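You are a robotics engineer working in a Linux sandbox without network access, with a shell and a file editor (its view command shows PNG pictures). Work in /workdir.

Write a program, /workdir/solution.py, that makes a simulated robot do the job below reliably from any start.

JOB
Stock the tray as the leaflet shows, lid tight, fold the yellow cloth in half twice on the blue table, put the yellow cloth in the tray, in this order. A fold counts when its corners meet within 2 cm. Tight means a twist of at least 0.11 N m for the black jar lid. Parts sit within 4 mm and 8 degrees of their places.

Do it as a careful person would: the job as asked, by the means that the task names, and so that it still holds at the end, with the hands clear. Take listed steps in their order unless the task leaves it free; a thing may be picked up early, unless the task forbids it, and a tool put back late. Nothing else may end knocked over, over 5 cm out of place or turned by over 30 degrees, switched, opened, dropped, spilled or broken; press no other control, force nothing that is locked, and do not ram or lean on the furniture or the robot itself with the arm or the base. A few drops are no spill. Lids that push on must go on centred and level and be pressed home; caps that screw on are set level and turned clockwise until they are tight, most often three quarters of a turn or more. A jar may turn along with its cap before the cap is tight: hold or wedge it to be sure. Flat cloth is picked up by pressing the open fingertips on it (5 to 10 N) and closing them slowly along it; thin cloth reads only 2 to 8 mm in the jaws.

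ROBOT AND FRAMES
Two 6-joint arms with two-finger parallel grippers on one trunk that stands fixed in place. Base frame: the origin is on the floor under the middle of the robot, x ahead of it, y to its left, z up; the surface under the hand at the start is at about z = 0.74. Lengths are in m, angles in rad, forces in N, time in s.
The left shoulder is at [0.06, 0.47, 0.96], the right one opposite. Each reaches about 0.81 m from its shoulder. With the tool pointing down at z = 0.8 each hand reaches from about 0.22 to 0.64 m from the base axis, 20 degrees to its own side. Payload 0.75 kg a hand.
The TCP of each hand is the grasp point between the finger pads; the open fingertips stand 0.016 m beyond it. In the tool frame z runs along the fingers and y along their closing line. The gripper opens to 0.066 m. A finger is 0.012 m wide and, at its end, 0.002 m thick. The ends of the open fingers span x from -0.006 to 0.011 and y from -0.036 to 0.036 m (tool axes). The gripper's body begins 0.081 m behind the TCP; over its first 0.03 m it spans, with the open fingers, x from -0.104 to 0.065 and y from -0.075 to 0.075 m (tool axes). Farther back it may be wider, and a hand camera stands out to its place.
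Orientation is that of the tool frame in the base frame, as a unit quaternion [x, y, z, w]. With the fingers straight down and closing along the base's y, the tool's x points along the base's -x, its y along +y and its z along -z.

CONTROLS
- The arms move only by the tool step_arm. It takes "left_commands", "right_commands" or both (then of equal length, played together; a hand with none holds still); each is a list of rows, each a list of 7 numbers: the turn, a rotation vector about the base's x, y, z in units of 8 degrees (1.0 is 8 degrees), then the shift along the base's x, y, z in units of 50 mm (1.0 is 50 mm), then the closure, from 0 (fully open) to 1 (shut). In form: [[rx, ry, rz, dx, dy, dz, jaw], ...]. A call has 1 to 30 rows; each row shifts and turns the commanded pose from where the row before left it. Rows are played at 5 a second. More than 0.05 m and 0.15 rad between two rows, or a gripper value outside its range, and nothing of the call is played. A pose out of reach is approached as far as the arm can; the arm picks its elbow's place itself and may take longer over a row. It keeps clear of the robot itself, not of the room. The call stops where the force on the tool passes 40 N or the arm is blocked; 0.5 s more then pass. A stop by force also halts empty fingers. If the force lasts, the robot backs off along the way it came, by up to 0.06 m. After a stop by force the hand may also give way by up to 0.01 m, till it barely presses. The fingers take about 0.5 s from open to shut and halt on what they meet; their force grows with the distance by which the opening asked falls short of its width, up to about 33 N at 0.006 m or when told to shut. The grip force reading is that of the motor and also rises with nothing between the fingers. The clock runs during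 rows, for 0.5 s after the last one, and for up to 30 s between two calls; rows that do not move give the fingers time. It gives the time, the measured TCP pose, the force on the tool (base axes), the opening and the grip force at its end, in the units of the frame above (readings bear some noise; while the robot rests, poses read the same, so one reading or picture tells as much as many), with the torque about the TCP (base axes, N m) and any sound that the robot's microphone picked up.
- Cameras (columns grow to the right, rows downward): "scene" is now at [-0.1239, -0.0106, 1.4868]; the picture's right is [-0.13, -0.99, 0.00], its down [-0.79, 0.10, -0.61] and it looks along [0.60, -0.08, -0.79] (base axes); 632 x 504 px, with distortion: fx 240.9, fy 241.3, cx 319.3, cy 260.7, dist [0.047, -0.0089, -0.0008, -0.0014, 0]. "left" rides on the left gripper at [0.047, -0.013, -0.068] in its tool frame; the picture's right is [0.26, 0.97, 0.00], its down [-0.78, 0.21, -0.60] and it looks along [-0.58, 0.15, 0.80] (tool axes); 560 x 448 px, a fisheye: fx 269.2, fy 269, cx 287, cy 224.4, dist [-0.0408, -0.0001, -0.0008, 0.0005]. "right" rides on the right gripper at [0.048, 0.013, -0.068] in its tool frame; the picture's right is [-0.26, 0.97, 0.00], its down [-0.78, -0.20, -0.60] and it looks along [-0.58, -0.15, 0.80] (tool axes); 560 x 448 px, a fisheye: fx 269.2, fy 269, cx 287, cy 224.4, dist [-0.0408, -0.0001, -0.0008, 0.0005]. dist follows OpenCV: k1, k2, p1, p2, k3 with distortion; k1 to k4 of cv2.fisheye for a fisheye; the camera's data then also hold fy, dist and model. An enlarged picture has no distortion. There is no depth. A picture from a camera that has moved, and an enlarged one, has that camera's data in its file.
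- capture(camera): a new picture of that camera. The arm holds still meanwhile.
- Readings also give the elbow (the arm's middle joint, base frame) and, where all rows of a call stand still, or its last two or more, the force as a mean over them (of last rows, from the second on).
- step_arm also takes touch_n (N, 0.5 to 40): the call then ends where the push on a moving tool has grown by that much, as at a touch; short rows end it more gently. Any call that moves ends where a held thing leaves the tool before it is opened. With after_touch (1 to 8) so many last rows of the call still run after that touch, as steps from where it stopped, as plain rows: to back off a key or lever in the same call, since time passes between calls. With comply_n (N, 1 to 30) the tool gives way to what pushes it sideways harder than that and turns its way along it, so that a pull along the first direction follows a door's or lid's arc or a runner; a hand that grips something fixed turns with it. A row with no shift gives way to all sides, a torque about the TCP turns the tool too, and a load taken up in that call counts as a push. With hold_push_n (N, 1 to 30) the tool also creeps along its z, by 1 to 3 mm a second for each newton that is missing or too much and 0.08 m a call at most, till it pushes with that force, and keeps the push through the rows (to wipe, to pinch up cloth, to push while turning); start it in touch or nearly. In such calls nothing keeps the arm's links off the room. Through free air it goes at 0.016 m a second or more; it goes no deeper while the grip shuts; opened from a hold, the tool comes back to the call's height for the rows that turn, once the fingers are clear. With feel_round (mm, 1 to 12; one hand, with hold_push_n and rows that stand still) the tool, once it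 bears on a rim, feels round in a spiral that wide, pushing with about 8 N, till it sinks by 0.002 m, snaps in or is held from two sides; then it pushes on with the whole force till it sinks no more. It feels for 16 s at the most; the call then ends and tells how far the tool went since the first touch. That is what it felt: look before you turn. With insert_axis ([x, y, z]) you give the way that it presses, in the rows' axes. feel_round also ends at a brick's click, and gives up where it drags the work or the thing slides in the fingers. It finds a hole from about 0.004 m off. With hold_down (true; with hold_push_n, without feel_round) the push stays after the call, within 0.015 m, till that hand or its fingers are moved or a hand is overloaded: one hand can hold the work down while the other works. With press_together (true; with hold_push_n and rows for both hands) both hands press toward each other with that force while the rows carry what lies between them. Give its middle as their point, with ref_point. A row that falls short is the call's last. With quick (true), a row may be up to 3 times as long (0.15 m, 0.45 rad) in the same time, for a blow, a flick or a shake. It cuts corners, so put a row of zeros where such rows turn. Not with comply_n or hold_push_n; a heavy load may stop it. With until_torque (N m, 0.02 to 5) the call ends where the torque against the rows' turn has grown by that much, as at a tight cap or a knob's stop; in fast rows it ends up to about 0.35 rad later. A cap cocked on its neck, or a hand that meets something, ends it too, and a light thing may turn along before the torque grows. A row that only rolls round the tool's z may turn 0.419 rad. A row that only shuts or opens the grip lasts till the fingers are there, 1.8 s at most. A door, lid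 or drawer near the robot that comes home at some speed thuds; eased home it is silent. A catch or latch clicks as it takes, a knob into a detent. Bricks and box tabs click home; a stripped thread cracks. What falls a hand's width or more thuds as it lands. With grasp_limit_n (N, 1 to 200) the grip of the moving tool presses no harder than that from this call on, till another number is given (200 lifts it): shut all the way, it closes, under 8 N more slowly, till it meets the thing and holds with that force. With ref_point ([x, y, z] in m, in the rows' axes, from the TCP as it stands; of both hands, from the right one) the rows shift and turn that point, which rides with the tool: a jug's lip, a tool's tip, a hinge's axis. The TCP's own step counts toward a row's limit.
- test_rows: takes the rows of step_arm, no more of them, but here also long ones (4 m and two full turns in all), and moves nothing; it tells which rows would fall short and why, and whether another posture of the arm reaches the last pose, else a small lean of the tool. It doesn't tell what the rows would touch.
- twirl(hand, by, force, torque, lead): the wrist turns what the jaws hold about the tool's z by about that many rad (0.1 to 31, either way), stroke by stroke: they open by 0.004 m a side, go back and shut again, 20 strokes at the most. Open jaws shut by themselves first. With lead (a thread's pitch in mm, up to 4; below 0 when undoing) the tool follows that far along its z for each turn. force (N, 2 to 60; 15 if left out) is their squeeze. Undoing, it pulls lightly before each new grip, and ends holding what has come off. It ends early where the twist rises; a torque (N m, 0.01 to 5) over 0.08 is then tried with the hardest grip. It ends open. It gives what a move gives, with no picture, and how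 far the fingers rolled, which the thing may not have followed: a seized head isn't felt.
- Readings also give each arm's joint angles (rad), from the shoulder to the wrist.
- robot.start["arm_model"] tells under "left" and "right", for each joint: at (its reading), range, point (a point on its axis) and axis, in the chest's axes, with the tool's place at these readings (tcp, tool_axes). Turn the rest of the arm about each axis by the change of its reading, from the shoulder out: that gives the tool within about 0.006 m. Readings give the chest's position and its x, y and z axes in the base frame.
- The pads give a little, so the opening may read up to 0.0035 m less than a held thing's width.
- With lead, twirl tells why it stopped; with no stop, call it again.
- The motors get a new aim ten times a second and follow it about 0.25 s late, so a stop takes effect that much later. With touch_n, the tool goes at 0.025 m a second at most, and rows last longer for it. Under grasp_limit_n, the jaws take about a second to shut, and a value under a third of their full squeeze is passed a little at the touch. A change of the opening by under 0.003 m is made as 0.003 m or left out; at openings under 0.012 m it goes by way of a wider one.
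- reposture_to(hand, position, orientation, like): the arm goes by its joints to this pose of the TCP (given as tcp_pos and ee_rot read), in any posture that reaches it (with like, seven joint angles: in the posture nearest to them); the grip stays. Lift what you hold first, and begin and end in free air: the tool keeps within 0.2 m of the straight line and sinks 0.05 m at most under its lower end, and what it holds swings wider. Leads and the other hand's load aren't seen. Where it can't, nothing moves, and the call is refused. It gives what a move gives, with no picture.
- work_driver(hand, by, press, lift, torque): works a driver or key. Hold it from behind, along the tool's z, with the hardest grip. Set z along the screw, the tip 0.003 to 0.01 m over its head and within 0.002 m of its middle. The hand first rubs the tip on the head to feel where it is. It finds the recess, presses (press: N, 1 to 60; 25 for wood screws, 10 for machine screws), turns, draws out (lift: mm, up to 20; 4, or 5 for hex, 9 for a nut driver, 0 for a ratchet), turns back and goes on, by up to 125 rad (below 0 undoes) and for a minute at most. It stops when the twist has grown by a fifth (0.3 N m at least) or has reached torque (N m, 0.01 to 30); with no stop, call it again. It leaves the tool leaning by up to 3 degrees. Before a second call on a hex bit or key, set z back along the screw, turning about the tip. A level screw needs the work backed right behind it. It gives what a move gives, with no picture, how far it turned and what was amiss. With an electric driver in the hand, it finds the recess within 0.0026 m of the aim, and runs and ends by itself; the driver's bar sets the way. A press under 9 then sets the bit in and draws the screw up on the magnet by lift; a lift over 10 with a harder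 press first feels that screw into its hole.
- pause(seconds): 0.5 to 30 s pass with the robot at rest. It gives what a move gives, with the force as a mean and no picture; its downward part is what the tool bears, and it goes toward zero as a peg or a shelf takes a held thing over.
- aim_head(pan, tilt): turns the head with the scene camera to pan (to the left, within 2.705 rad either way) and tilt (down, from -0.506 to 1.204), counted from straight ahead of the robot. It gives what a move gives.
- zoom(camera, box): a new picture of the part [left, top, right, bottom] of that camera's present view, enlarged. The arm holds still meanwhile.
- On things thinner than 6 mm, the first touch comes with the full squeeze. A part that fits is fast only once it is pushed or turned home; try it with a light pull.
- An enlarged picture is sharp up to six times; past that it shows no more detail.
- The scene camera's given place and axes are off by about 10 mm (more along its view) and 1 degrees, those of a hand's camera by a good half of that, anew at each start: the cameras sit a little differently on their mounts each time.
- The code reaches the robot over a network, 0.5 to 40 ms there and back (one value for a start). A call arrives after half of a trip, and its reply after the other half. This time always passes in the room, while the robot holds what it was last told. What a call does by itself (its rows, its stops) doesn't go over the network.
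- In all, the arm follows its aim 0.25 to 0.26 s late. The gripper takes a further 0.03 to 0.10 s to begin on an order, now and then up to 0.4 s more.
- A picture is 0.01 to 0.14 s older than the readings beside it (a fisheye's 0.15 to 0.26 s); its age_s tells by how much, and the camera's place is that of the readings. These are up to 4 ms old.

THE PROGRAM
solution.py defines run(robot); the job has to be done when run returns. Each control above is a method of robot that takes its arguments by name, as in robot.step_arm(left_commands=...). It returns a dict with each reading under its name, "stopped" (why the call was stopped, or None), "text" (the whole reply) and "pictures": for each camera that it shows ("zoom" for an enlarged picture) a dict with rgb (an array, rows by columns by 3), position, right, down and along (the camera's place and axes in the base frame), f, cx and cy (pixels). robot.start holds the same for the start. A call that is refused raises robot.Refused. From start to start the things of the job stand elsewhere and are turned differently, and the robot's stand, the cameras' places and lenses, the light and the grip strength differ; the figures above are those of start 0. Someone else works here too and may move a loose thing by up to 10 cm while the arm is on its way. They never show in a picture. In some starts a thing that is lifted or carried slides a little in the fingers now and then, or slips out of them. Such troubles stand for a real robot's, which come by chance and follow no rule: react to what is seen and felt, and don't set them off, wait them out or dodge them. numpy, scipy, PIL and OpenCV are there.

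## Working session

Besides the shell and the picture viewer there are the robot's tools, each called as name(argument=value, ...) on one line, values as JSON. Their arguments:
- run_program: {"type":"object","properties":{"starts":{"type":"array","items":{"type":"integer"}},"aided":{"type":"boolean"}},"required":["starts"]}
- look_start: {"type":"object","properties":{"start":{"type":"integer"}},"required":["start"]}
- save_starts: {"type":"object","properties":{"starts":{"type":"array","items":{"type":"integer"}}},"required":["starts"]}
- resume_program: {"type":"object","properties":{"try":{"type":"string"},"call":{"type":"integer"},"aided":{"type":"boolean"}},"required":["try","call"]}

Start 0 reads:
time: 0.0
left_tcp_pos: [0.4031, 0.2341, 0.9892]
left_ee_rot: [0.002, 1.0, 0.004, -0.006]
left_ft_force: [-0.1, 0.1, 1.0]
left_ft_torque: [0.03, -0.01, -0.04]
left_grip_width: 0.066
left_grip_force: 0.1
left_joint angles: [0.602, 0.222, 0.0, 1.52, 0.0, 1.417, 0.599]
left_elbow: [0.162, 0.3997, 1.2399]
right_tcp_pos: [0.2725, -0.0946, 1.0592]
right_ee_rot: [-0.002, 1.0, -0.006, -0.004]
right_ft_force: [0.8, 1.1, -0.3]
right_ft_torque: [-0.01, -0.03, 0.0]
right_grip_width: 0.066
right_grip_force: 0.0
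right_joint angles: [1.056, 0.262, 0.0, 1.225, 0.002, 1.669, 1.051]
right_elbow: [0.127, -0.3521, 1.2339]
chest position: [-0.0001, 0.0, 0.9599]
chest axes: [[1.0, 0.0, 0.0], [0.0, 1.0, 0.0], [0.0, 0.0, 1.0]]
head pan, tilt: [-0.127, 0.918]
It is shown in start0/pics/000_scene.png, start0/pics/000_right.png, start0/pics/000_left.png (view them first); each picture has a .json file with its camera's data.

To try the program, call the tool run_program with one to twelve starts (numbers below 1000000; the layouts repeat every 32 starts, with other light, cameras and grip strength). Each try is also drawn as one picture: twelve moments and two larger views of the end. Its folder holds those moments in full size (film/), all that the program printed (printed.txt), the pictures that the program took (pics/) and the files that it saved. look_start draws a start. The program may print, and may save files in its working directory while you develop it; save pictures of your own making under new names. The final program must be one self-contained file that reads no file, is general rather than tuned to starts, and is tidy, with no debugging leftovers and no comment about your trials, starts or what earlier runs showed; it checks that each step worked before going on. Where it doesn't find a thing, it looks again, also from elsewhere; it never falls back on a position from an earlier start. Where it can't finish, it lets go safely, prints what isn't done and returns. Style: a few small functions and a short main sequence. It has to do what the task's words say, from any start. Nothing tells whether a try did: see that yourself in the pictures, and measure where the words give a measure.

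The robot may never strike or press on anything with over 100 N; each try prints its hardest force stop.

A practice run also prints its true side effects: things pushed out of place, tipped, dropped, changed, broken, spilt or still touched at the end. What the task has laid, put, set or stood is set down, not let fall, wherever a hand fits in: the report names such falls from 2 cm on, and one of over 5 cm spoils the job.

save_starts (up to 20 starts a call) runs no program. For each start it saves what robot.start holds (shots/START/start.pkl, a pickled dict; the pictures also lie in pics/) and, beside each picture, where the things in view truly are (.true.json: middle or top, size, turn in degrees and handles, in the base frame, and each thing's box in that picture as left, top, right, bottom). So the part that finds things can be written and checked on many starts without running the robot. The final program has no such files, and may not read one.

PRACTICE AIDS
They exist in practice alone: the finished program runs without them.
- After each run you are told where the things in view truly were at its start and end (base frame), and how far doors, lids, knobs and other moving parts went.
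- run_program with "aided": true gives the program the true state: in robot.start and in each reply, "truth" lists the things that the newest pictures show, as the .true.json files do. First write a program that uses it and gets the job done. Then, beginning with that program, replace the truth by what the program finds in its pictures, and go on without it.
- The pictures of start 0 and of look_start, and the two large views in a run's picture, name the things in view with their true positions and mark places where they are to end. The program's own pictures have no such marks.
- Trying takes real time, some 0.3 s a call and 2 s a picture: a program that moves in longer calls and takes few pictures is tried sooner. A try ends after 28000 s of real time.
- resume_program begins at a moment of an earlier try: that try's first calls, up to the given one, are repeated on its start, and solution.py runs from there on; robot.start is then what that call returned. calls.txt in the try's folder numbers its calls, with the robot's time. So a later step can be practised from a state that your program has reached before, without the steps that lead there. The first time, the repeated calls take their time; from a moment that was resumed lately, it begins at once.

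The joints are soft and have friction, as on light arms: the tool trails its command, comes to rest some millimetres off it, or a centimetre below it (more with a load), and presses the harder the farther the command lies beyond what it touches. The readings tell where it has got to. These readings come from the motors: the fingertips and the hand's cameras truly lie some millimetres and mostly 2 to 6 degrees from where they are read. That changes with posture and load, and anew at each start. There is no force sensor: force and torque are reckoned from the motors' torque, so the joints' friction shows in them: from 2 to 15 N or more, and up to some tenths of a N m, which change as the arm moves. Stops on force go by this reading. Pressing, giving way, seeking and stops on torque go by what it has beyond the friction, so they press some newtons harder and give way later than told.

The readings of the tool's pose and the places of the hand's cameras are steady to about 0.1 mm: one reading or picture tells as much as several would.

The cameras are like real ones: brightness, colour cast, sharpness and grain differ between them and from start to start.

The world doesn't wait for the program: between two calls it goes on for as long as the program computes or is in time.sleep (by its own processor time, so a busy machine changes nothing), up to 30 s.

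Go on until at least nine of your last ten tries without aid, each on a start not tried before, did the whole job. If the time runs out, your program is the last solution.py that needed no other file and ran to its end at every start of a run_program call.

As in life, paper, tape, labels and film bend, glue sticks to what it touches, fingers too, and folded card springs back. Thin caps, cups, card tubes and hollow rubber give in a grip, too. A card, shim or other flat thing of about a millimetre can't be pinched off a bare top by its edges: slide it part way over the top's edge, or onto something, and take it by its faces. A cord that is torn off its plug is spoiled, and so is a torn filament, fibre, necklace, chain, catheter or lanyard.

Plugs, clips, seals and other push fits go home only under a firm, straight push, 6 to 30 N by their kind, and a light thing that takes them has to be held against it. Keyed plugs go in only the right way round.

```bash
cd /workdir; ls -laR . | head -50; cat start0/pics/*.json; nproc; free -g; python3 -V; python3 -c "import cv2, scipy, numpy; print(cv2.__version__, scipy.__version__, numpy.__version__)"
```

```text
.:
total 16
drwxr-xr-x  4 agent agent 4096 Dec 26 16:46 .
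drwxr-xr-x 22 root  root  4096 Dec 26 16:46 ..
drwxr-xr-x  2 agent agent 4096 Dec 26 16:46 pics
drwxr-xr-x  3 agent agent 4096 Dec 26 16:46 start0

./pics:
total 8
drwxr-xr-x 2 agent agent 4096 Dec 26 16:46 .
drwxr-xr-x 4 agent agent 4096 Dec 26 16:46 ..

./start0:
total 12
drwxr-xr-x 3 agent agent 4096 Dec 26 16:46 .
drwxr-xr-x 4 agent agent 4096 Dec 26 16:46 ..
drwxr-xr-x 2 agent agent 4096 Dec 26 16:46 pics

./start0/pics:
total 1204
drwxr-xr-x 2 agent agent   4096 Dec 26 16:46 .
drwxr-xr-x 3 agent agent   4096 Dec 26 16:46 ..
-rw-r--r-- 1 agent agent    275 Jan  1  1970 000_left.json
-rw-r--r-- 1 agent agent 346380 Jan  1  1970 000_left.png
-rw-r--r-- 1 agent agent    277 Jan  1  1970 000_right.json
-rw-r--r-- 1 agent agent 386604 Jan  1  1970 000_right.png
-rw-r--r-- 1 agent agent    280 Jan  1  1970 000_scene.json
-rw-r--r-- 1 agent agent 471878 Jan  1  1970 000_scene.png
{"position": [0.3559, 0.2227, 1.057], "right": [-0.2527, 0.9674, 0.0127], "down": [0.7833, 0.1969, 0.5896], "along": [0.5679, 0.1589, -0.8076], "f": 269.2, "cx": 287.0, "cy": 224.4, "fy": 269.0, "dist": [-0.0408, -0.0001, -0.0008, 0.0005], "model": "fisheye", "age_s": 0.222}{"position": [0.2262, -0.0821, 1.1274], "right": [0.2522, 0.9676, -0.0144], "down": [0.7812, -0.1949, 0.5931], "along": [0.571, -0.1608, -0.805], "f": 269.2, "cx": 287.0, "cy": 224.4, "fy": 269.0, "dist": [-0.0408, -0.0001, -0.0008, 0.0005], "model": "fisheye", "age_s": 0.231}{"position": [-0.1239, -0.0106, 1.4868], "right": [-0.1274, -0.9919, 0.0], "down": [-0.7874, 0.1011, -0.6081], "along": [0.6031, -0.0774, -0.7939], "f": 240.9, "cx": 319.3, "cy": 260.7, "fy": 241.3, "dist": [0.047, -0.0089, -0.0008, -0.0014, 0], "model": "radial", "age_s": 0.077}2
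               total        used        free      shared  buff/cache   available
Mem:               3           0           3           0           0           3
Swap:              0           0           0
Python 3.13.15
4.12.0 1.16.1 2.3.5
```

View /workdir/start0/pics/000_scene.png

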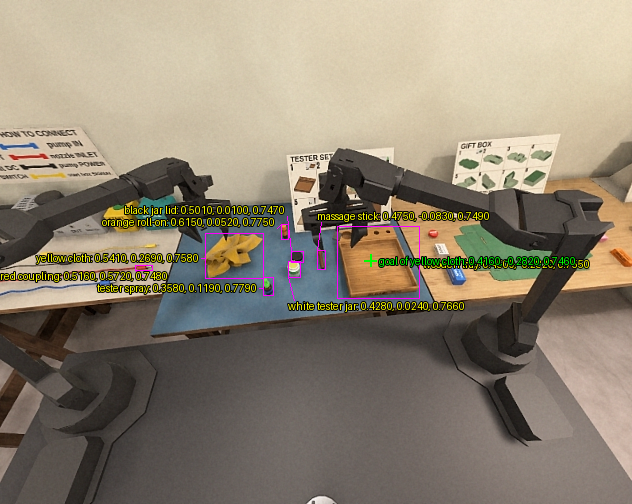

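View /workdir/start0/pics/000_right.png

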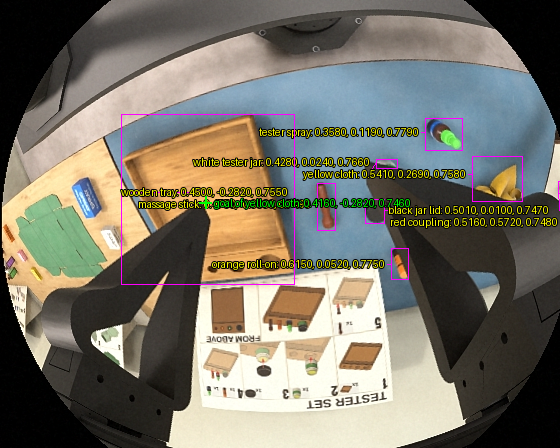

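View /workdir/start0/pics/000_left.png

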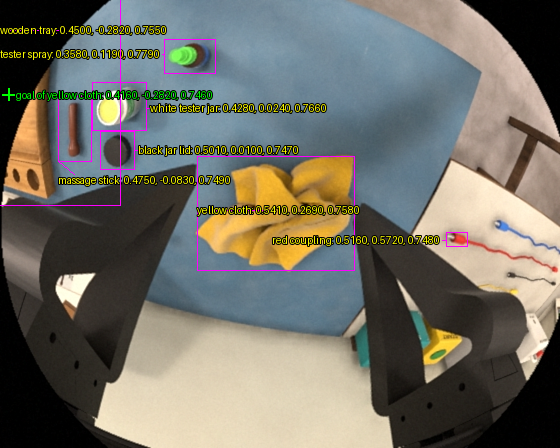

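save_starts(starts=[0,1,2,3,4,5,6,7,8,9,10,11,12,13,14,15])

```text
shots/0: start.pkl, pics/000_scene.true.json, pics/000_right.true.json, pics/000_left.true.json
shots/1: start.pkl, pics/000_scene.true.json, pics/000_right.true.json, pics/000_left.true.json
shots/2: start.pkl, pics/000_scene.true.json, pics/000_right.true.json, pics/000_left.true.json
shots/3: start.pkl, pics/000_scene.true.json, pics/000_right.true.json, pics/000_left.true.json
shots/4: start.pkl, pics/000_scene.true.json, pics/000_right.true.json, pics/000_left.true.json
shots/5: start.pkl, pics/000_scene.true.json, pics/000_right.true.json, pics/000_left.true.json
shots/6: start.pkl, pics/000_scene.true.json, pics/000_right.true.json, pics/000_left.true.json
shots/7: start.pkl, pics/000_scene.true.json, pics/000_right.true.json, pics/000_left.true.json
shots/8: start.pkl, pics/000_scene.true.json, pics/000_right.true.json, pics/000_left.true.json
shots/9: start.pkl, pics/000_scene.true.json, pics/000_right.true.json, pics/000_left.true.json
shots/10: start.pkl, pics/000_scene.true.json, pics/000_right.true.json, pics/000_left.true.json
shots/11: start.pkl, pics/000_scene.true.json, pics/000_right.true.json, pics/000_left.true.json
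shots/12: start.pkl, pics/000_scene.true.json, pics/000_right.true.json, pics/000_left.true.json
shots/13: start.pkl, pics/000_scene.true.json, pics/000_right.true.json, pics/000_left.true.json
shots/14: start.pkl, pics/000_scene.true.json, pics/000_right.true.json, pics/000_left.true.json
shots/15: start.pkl, pics/000_scene.true.json, pics/000_right.true.json, pics/000_left.true.json
```

look_start(start=1)

```text
time: 0.0
left_tcp_pos: [0.3447, 0.237, 1.0385]
left_ee_rot: [0.001, 1.0, 0.005, -0.005]
left_ft_force: [0.5, -0.4, 0.7]
left_ft_torque: [-0.02, 0.06, 0.02]
left_grip_width: 0.0661
left_grip_force: 0.2
left_joint angles: [0.688, 0.04, 0.0, 1.595, -0.002, 1.522, 0.684]
left_elbow: [0.115, 0.425, 1.2571]
right_tcp_pos: [0.2769, -0.0803, 1.061]
right_ee_rot: [-0.003, 1.0, -0.006, -0.005]
right_ft_force: [0.1, 0.8, 0.8]
right_ft_torque: [0.01, 0.01, 0.0]
right_grip_width: 0.0661
right_grip_force: 0.0
right_joint angles: [1.061, 0.321, 0.0, 1.134, 0.003, 1.703, 1.054]
right_elbow: [0.1339, -0.3382, 1.2261]
chest position: [0.0001, -0.0001, 0.9601]
chest axes: [[1.0, 0.0004, 0.0], [-0.0004, 1.0, 0.0], [0.0, 0.0, 1.0]]
head pan, tilt: [0.072, 0.794]
pictures: runs/002_start1/pics/000_scene.png, runs/002_start1/pics/000_right.png, runs/002_start1/pics/000_left.png
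```

```bash
cd /workdir; ls -R shots/0 runs; cat shots/0/pics/000_scene.true.json; echo; cat shots/0/pics/000_left.true.json; python3 -c "
import pickle
d=pickle.load(open('shots/0/start.pkl','rb'))
for k,v in d.items():
    if k=='pictures':
        for kk,vv in v.items(): print(kk,{a:(b if a!='rgb' else b.shape) for a,b in vv.items()})
    else: print(k,':',v)
"
```

```text
runs:
002_start1

runs/002_start1:
pics

runs/002_start1/pics:
000_left.json
000_left.png
000_right.json
000_right.png
000_scene.json
000_scene.png

shots/0:
pics
start.pkl

shots/0/pics:
000_left.json
000_left.png
000_left.true.json
000_right.json
000_right.png
000_right.true.json
000_scene.json
000_scene.png
000_scene.true.json
{"time_s": 0.0, "things": [{"name": "white tester jar", "centre": [0.428, 0.024, 0.766], "size": [0.044, 0.044, 0.052], "yaw": -115.0, "tilt": 0, "foot_top_z": [0.74, 0.792], "box": [288, 261, 300, 277]}, {"name": "tester spray", "centre": [0.358, 0.119, 0.779], "size": [0.03, 0.03, 0.078], "yaw": 15.0, "tilt": 0, "foot_top_z": [0.74, 0.817], "box": [263, 277, 273, 295]}, {"name": "orange roll-on", "centre": [0.615, 0.052, 0.775], "size": [0.02, 0.02, 0.07], "yaw": -66.0, "tilt": 0, "foot_top_z": [0.74, 0.81], "box": [281, 224, 288, 239]}, {"name": "massage stick", "centre": [0.475, -0.083, 0.749], "size": [0.022, 0.022, 0.088], "yaw": -88.0, "tilt": 88, "foot_top_z": [0.734, 0.765], "box": [317, 250, 325, 269]}, {"name": "black jar lid", "centre": [0.501, 0.01, 0.747], "size": [0.046, 0.046, 0.015], "yaw": -99.0, "tilt": 0, "foot_top_z": [0.74, 0.755], "box": [291, 251, 303, 262]}, {"name": "yellow cloth", "centre": [0.541, 0.269, 0.758], "corners": [[0.48, 0.22, 0.764], [0.619, 0.146, 0.741], [0.648, 0.301, 0.744], [0.442, 0.336, 0.742]], "top_z": 0.801, "own_corners":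 [[0.503, 0.198, 0.741], [0.442, 0.336, 0.742], [0.588, 0.251, 0.767], [0.619, 0.146, 0.741]], "lies_open": 0.29, "box": [205, 233, 263, 278]}, {"name": "blue table", "top": [0.546, 0.018, 0.74], "size": [0.915, 0.59], "yaw": 90.0}, {"name": "tray", "top": [0.416, -0.282, 0.746], "size": [0.226, 0.226], "yaw": -90.0}, {"name": "wooden tray", "centre": [0.45, -0.282, 0.755], "size": [0.24, 0.308, 0.03], "yaw": -90.0, "tilt": 0, "foot_top_z": [0.74, 0.77], "box": [337, 226, 419, 298]}, {"name": "red coupling", "centre": [0.516, 0.572, 0.748], "size": [0.017, 0.017, 0.046], "yaw": 90.0, "tilt": 90, "foot_top_z": [0.74, 0.757], "box": [135, 265, 152, 270]}]}
{"time_s": 0.0, "things": [{"name": "white tester jar", "centre": [0.428, 0.024, 0.766], "size": [0.044, 0.044, 0.052], "yaw": -115.0, "tilt": 0, "foot_top_z": [0.74, 0.792], "box": [92, 82, 146, 130]}, {"name": "tester spray", "centre": [0.358, 0.119, 0.779], "size": [0.03, 0.03, 0.078], "yaw": 15.0, "tilt": 0, "foot_top_z": [0.74, 0.817], "box": [164, 39, 215, 73]}, {"name": "orange roll-on", "centre": [0.615, 0.052, 0.775], "size": [0.02, 0.02, 0.07], "yaw": -66.0, "tilt": 0, "foot_top_z": [0.74, 0.81]}, {"name": "massage stick", "centre": [0.475, -0.083, 0.749], "size": [0.022, 0.022, 0.088], "yaw": -88.0, "tilt": 88, "foot_top_z": [0.734, 0.765], "box": [58, 96, 91, 161]}, {"name": "black jar lid", "centre": [0.501, 0.01, 0.747], "size": [0.046, 0.046, 0.015], "yaw": -99.0, "tilt": 0, "foot_top_z": [0.74, 0.755], "box": [100, 131, 134, 169]}, {"name": "yellow cloth", "centre": [0.541, 0.269, 0.758], "corners": [[0.48, 0.22, 0.764], [0.619, 0.146, 0.741], [0.648, 0.301, 0.744], [0.442, 0.336, 0.742]], "top_z": 0.801, "own_corners": [[0.503, 0.198, 0.741], [0.442, 0.336, 0.742], [0.588, 0.251, 0.767], [0.619, 0.146, 0.741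]], "lies_open": 0.29, "box": [197, 156, 354, 270]}, {"name": "blue table", "top": [0.546, 0.018, 0.74], "size": [0.915, 0.59], "yaw": 90.0}, {"name": "tray", "top": [0.416, -0.282, 0.746], "size": [0.226, 0.226], "yaw": -90.0}, {"name": "wooden tray", "centre": [0.45, -0.282, 0.755], "size": [0.24, 0.308, 0.03], "yaw": -90.0, "tilt": 0, "foot_top_z": [0.74, 0.77], "box": [-2, -13, 120, 205]}, {"name": "red coupling", "centre": [0.516, 0.572, 0.748], "size": [0.017, 0.017, 0.046], "yaw": 90.0, "tilt": 90, "foot_top_z": [0.74, 0.757], "box": [446, 232, 467, 246]}]}stopped : None
text : time: 0.0
left_tcp_pos: [0.4031, 0.2341, 0.9892]
left_ee_rot: [0.002, 1.0, 0.004, -0.006]
left_ft_force: [-0.1, 0.1, 1.0]
left_ft_torque: [0.03, -0.01, -0.04]
left_grip_width: 0.066
left_grip_force: 0.1
left_joint angles: [0.602, 0.222, 0.0, 1.52, 0.0, 1.417, 0.599]
left_elbow: [0.162, 0.3997, 1.2399]
right_tcp_pos: [0.2725, -0.0946, 1.0592]
right_ee_rot: [-0.002, 1.0, -0.006, -0.004]
right_ft_force: [0.8, 1.1, -0.3]
right_ft_torque: [-0.01, -0.03, 0.0]
right_grip_width: 0.066
right_grip_force: 0.0
right_joint angles: [1.056, 0.262, 0.0, 1.225, 0.002, 1.669, 1.051]
right_elbow: [0.127, -0.3521, 1.2339]
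chest position: [-0.0001, 0.0, 0.9599]
chest axes: [[1.0, 0.0, 0.0], [0.0, 1.0, 0.0], [0.0, 0.0, 1.0]]
head pan, tilt: [-0.127, 0.918]
time : 0.0
left_tcp_pos : [0.4031, 0.2341, 0.9892]
left_ee_rot : [0.002, 1.0, 0.004, -0.006]
left_ft_force : [-0.1, 0.1, 1.0]
left_ft_torque : [0.03, -0.01, -0.04]
left_grip_width : 0.066
left_grip_force : 0.1
left_joint angles : [0.602, 0.222, 0.0, 1.52, 0.0, 1.417, 0.599]
left_elbow : [0.162, 0.3997, 1.2399]
right_tcp_pos : [0.2725, -0.0946, 1.0592]
right_ee_rot : [-0.002, 1.0, -0.006, -0.004]
right_ft_force : [0.8, 1.1, -0.3]
right_ft_torque : [-0.01, -0.03, 0.0]
right_grip_width : 0.066
right_grip_force : 0.0
right_joint angles : [1.056, 0.262, 0.0, 1.225, 0.002, 1.669, 1.051]
right_elbow : [0.127, -0.3521, 1.2339]
chest position : [-0.0001, 0.0, 0.9599]
chest axes : [[1.0, 0.0, 0.0], [0.0, 1.0, 0.0], [0.0, 0.0, 1.0]]
head pan, tilt : [-0.127, 0.918]
scene {'position': array([-0.1239, -0.0106,  1.4868]), 'right': array([-0.1274, -0.9919,  0.    ]), 'down': array([-0.7874,  0.1011, -0.6081]), 'along': array([ 0.6031, -0.0774, -0.7939]), 'f': 240.9, 'cx': 319.3, 'cy': 260.7, 'fy': 241.3, 'dist': array([ 0.047 , -0.0089, -0.0008, -0.0014,  0.    ]), 'model': 'radial', 'age_s': 0.077, 'rgb': (504, 632, 3)}
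right {'position': array([ 0.2262, -0.0821,  1.1274]), 'right': array([ 0.2522,  0.9676, -0.0144]), 'down': array([ 0.7812, -0.1949,  0.5931]), 'along': array([ 0.571 , -0.1608, -0.805 ]), 'f': 269.2, 'cx': 287.0, 'cy': 224.4, 'fy': 269.0, 'dist': array([-0.0408, -0.0001, -0.0008,  0.0005]), 'model': 'fisheye', 'age_s': 0.231, 'rgb': (448, 560, 3)}
left {'position': array([0.3559, 0.2227, 1.057 ]), 'right': array([-0.2527,  0.9674,  0.0127]), 'down': array([0.7833, 0.1969, 0.5896]), 'along': array([ 0.5679,  0.1589, -0.8076]), 'f': 269.2, 'cx': 287.0, 'cy': 224.4, 'fy': 269.0, 'dist': array([-0.0408, -0.0001, -0.0008,  0.0005]), 'model': 'fisheye', 'age_s': 0.222, 'rgb': (448, 560, 3)}
arm_model : {'left': {'at': [0.60266, 0.22096, 0.0, 1.51948, -0.00035, 1.41686, 0.59917], 'range': [[-3.05433, 3.05433], [-1.81514, 1.22173], [0.0, 0.0], [0.03491, 3.10669], [-3.05433, 3.05433], [-1.8326, 2.19911], [-3.05433, 3.05433]], 'point': [[0.06, 0.47, -0.0481], [0.06, 0.47, 0.0], [0.06, 0.47, 0.0], [0.162, 0.3998, 0.2797], [0.3244, 0.2881, 0.2459], [0.4056, 0.2322, 0.229], [0.4043, 0.2332, 0.1243]], 'axis': [[0.0, 0.0, -1.0], [0.5668, 0.8238, 0.0], [0.0, 0.0, 0.0], [0.5668, 0.8238, 0.0], [-0.812, 0.5587, 0.1688], [0.5669, 0.8238, 0.0003], [0.0128, -0.0092, 0.9999]], 'slides': [False, False, False, False, False, False, False], 'tcp': [0.4031, 0.234, 0.0293], 'tool_axes': [[-0.9999, 0.0027, 0.012], [0.0028, 1.0, 0.0092], [-0.012, 0.0092, -0.9999]]}, 'right': {'at': [1.0554, 0.2625, 0.0, 1.22574, 0.0014, 1.66906, 1.05016], 'range': [[-3.05433, 3.05433], [-1.81514, 1.22173], [0.0, 0.0], [0.03491, 3.10669], [-3.05433, 3.05433], [-1.8326, 2.19911], [-3.05433, 3.05433]], 'point': [[0.06, -0.47, -0.048], [0.06, -0.47, 0.0], [0.06, -0.47, 0.0], [0.1267, -0.3522, 0.2743], [0.225, -0.1788, 0.2907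], [0.2741, -0.0921, 0.299], [0.2732, -0.0934, 0.1943]], 'axis': [[0.0, 0.0, 1.0], [-0.8701, 0.4929, 0.0], [0.0, 0.0, 0.0], [-0.8701, 0.4929, 0.0], [0.4913, 0.8671, 0.0824], [-0.8701, 0.4928, 0.0014], [-0.009, -0.013, -0.9999]], 'slides': [False, False, False, False, False, False, False], 'tcp': [0.2724, -0.0947, 0.0993], 'tool_axes': [[-1.0, -0.0044, 0.0083], [-0.0045, 0.9999, -0.013], [-0.0082, -0.013, -0.9999]]}}
```

View /workdir/runs/002_start1/pics/000_scene.png

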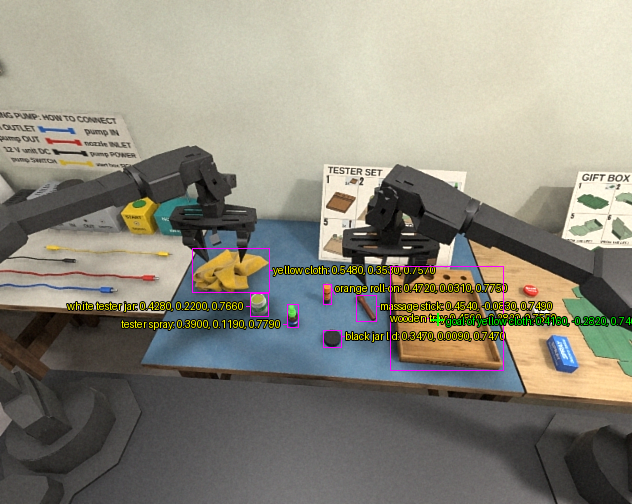

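save_starts(starts=[16,17,18,19,20,21,22,23,24,25,26,27,28,29,30,31])

```text
shots/16: start.pkl, pics/000_scene.true.json, pics/000_right.true.json, pics/000_left.true.json
shots/17: start.pkl, pics/000_scene.true.json, pics/000_right.true.json, pics/000_left.true.json
shots/18: start.pkl, pics/000_scene.true.json, pics/000_right.true.json, pics/000_left.true.json
shots/19: start.pkl, pics/000_scene.true.json, pics/000_right.true.json, pics/000_left.true.json
shots/20: start.pkl, pics/000_scene.true.json, pics/000_right.true.json, pics/000_left.true.json
shots/21: start.pkl, pics/000_scene.true.json, pics/000_right.true.json, pics/000_left.true.json
shots/22: start.pkl, pics/000_scene.true.json, pics/000_right.true.json, pics/000_left.true.json
shots/23: start.pkl, pics/000_scene.true.json, pics/000_right.true.json, pics/000_left.true.json
shots/24: start.pkl, pics/000_scene.true.json, pics/000_right.true.json, pics/000_left.true.json
shots/25: start.pkl, pics/000_scene.true.json, pics/000_right.true.json, pics/000_left.true.json
shots/26: start.pkl, pics/000_scene.true.json, pics/000_right.true.json, pics/000_left.true.json
shots/27: start.pkl, pics/000_scene.true.json, pics/000_right.true.json, pics/000_left.true.json
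shots/28: start.pkl, pics/000_scene.true.json, pics/000_right.true.json, pics/000_left.true.json
shots/29: start.pkl, pics/000_scene.true.json, pics/000_right.true.json, pics/000_left.true.json
shots/30: start.pkl, pics/000_scene.true.json, pics/000_right.true.json, pics/000_left.true.json
shots/31: start.pkl, pics/000_scene.true.json, pics/000_right.true.json, pics/000_left.true.json
```

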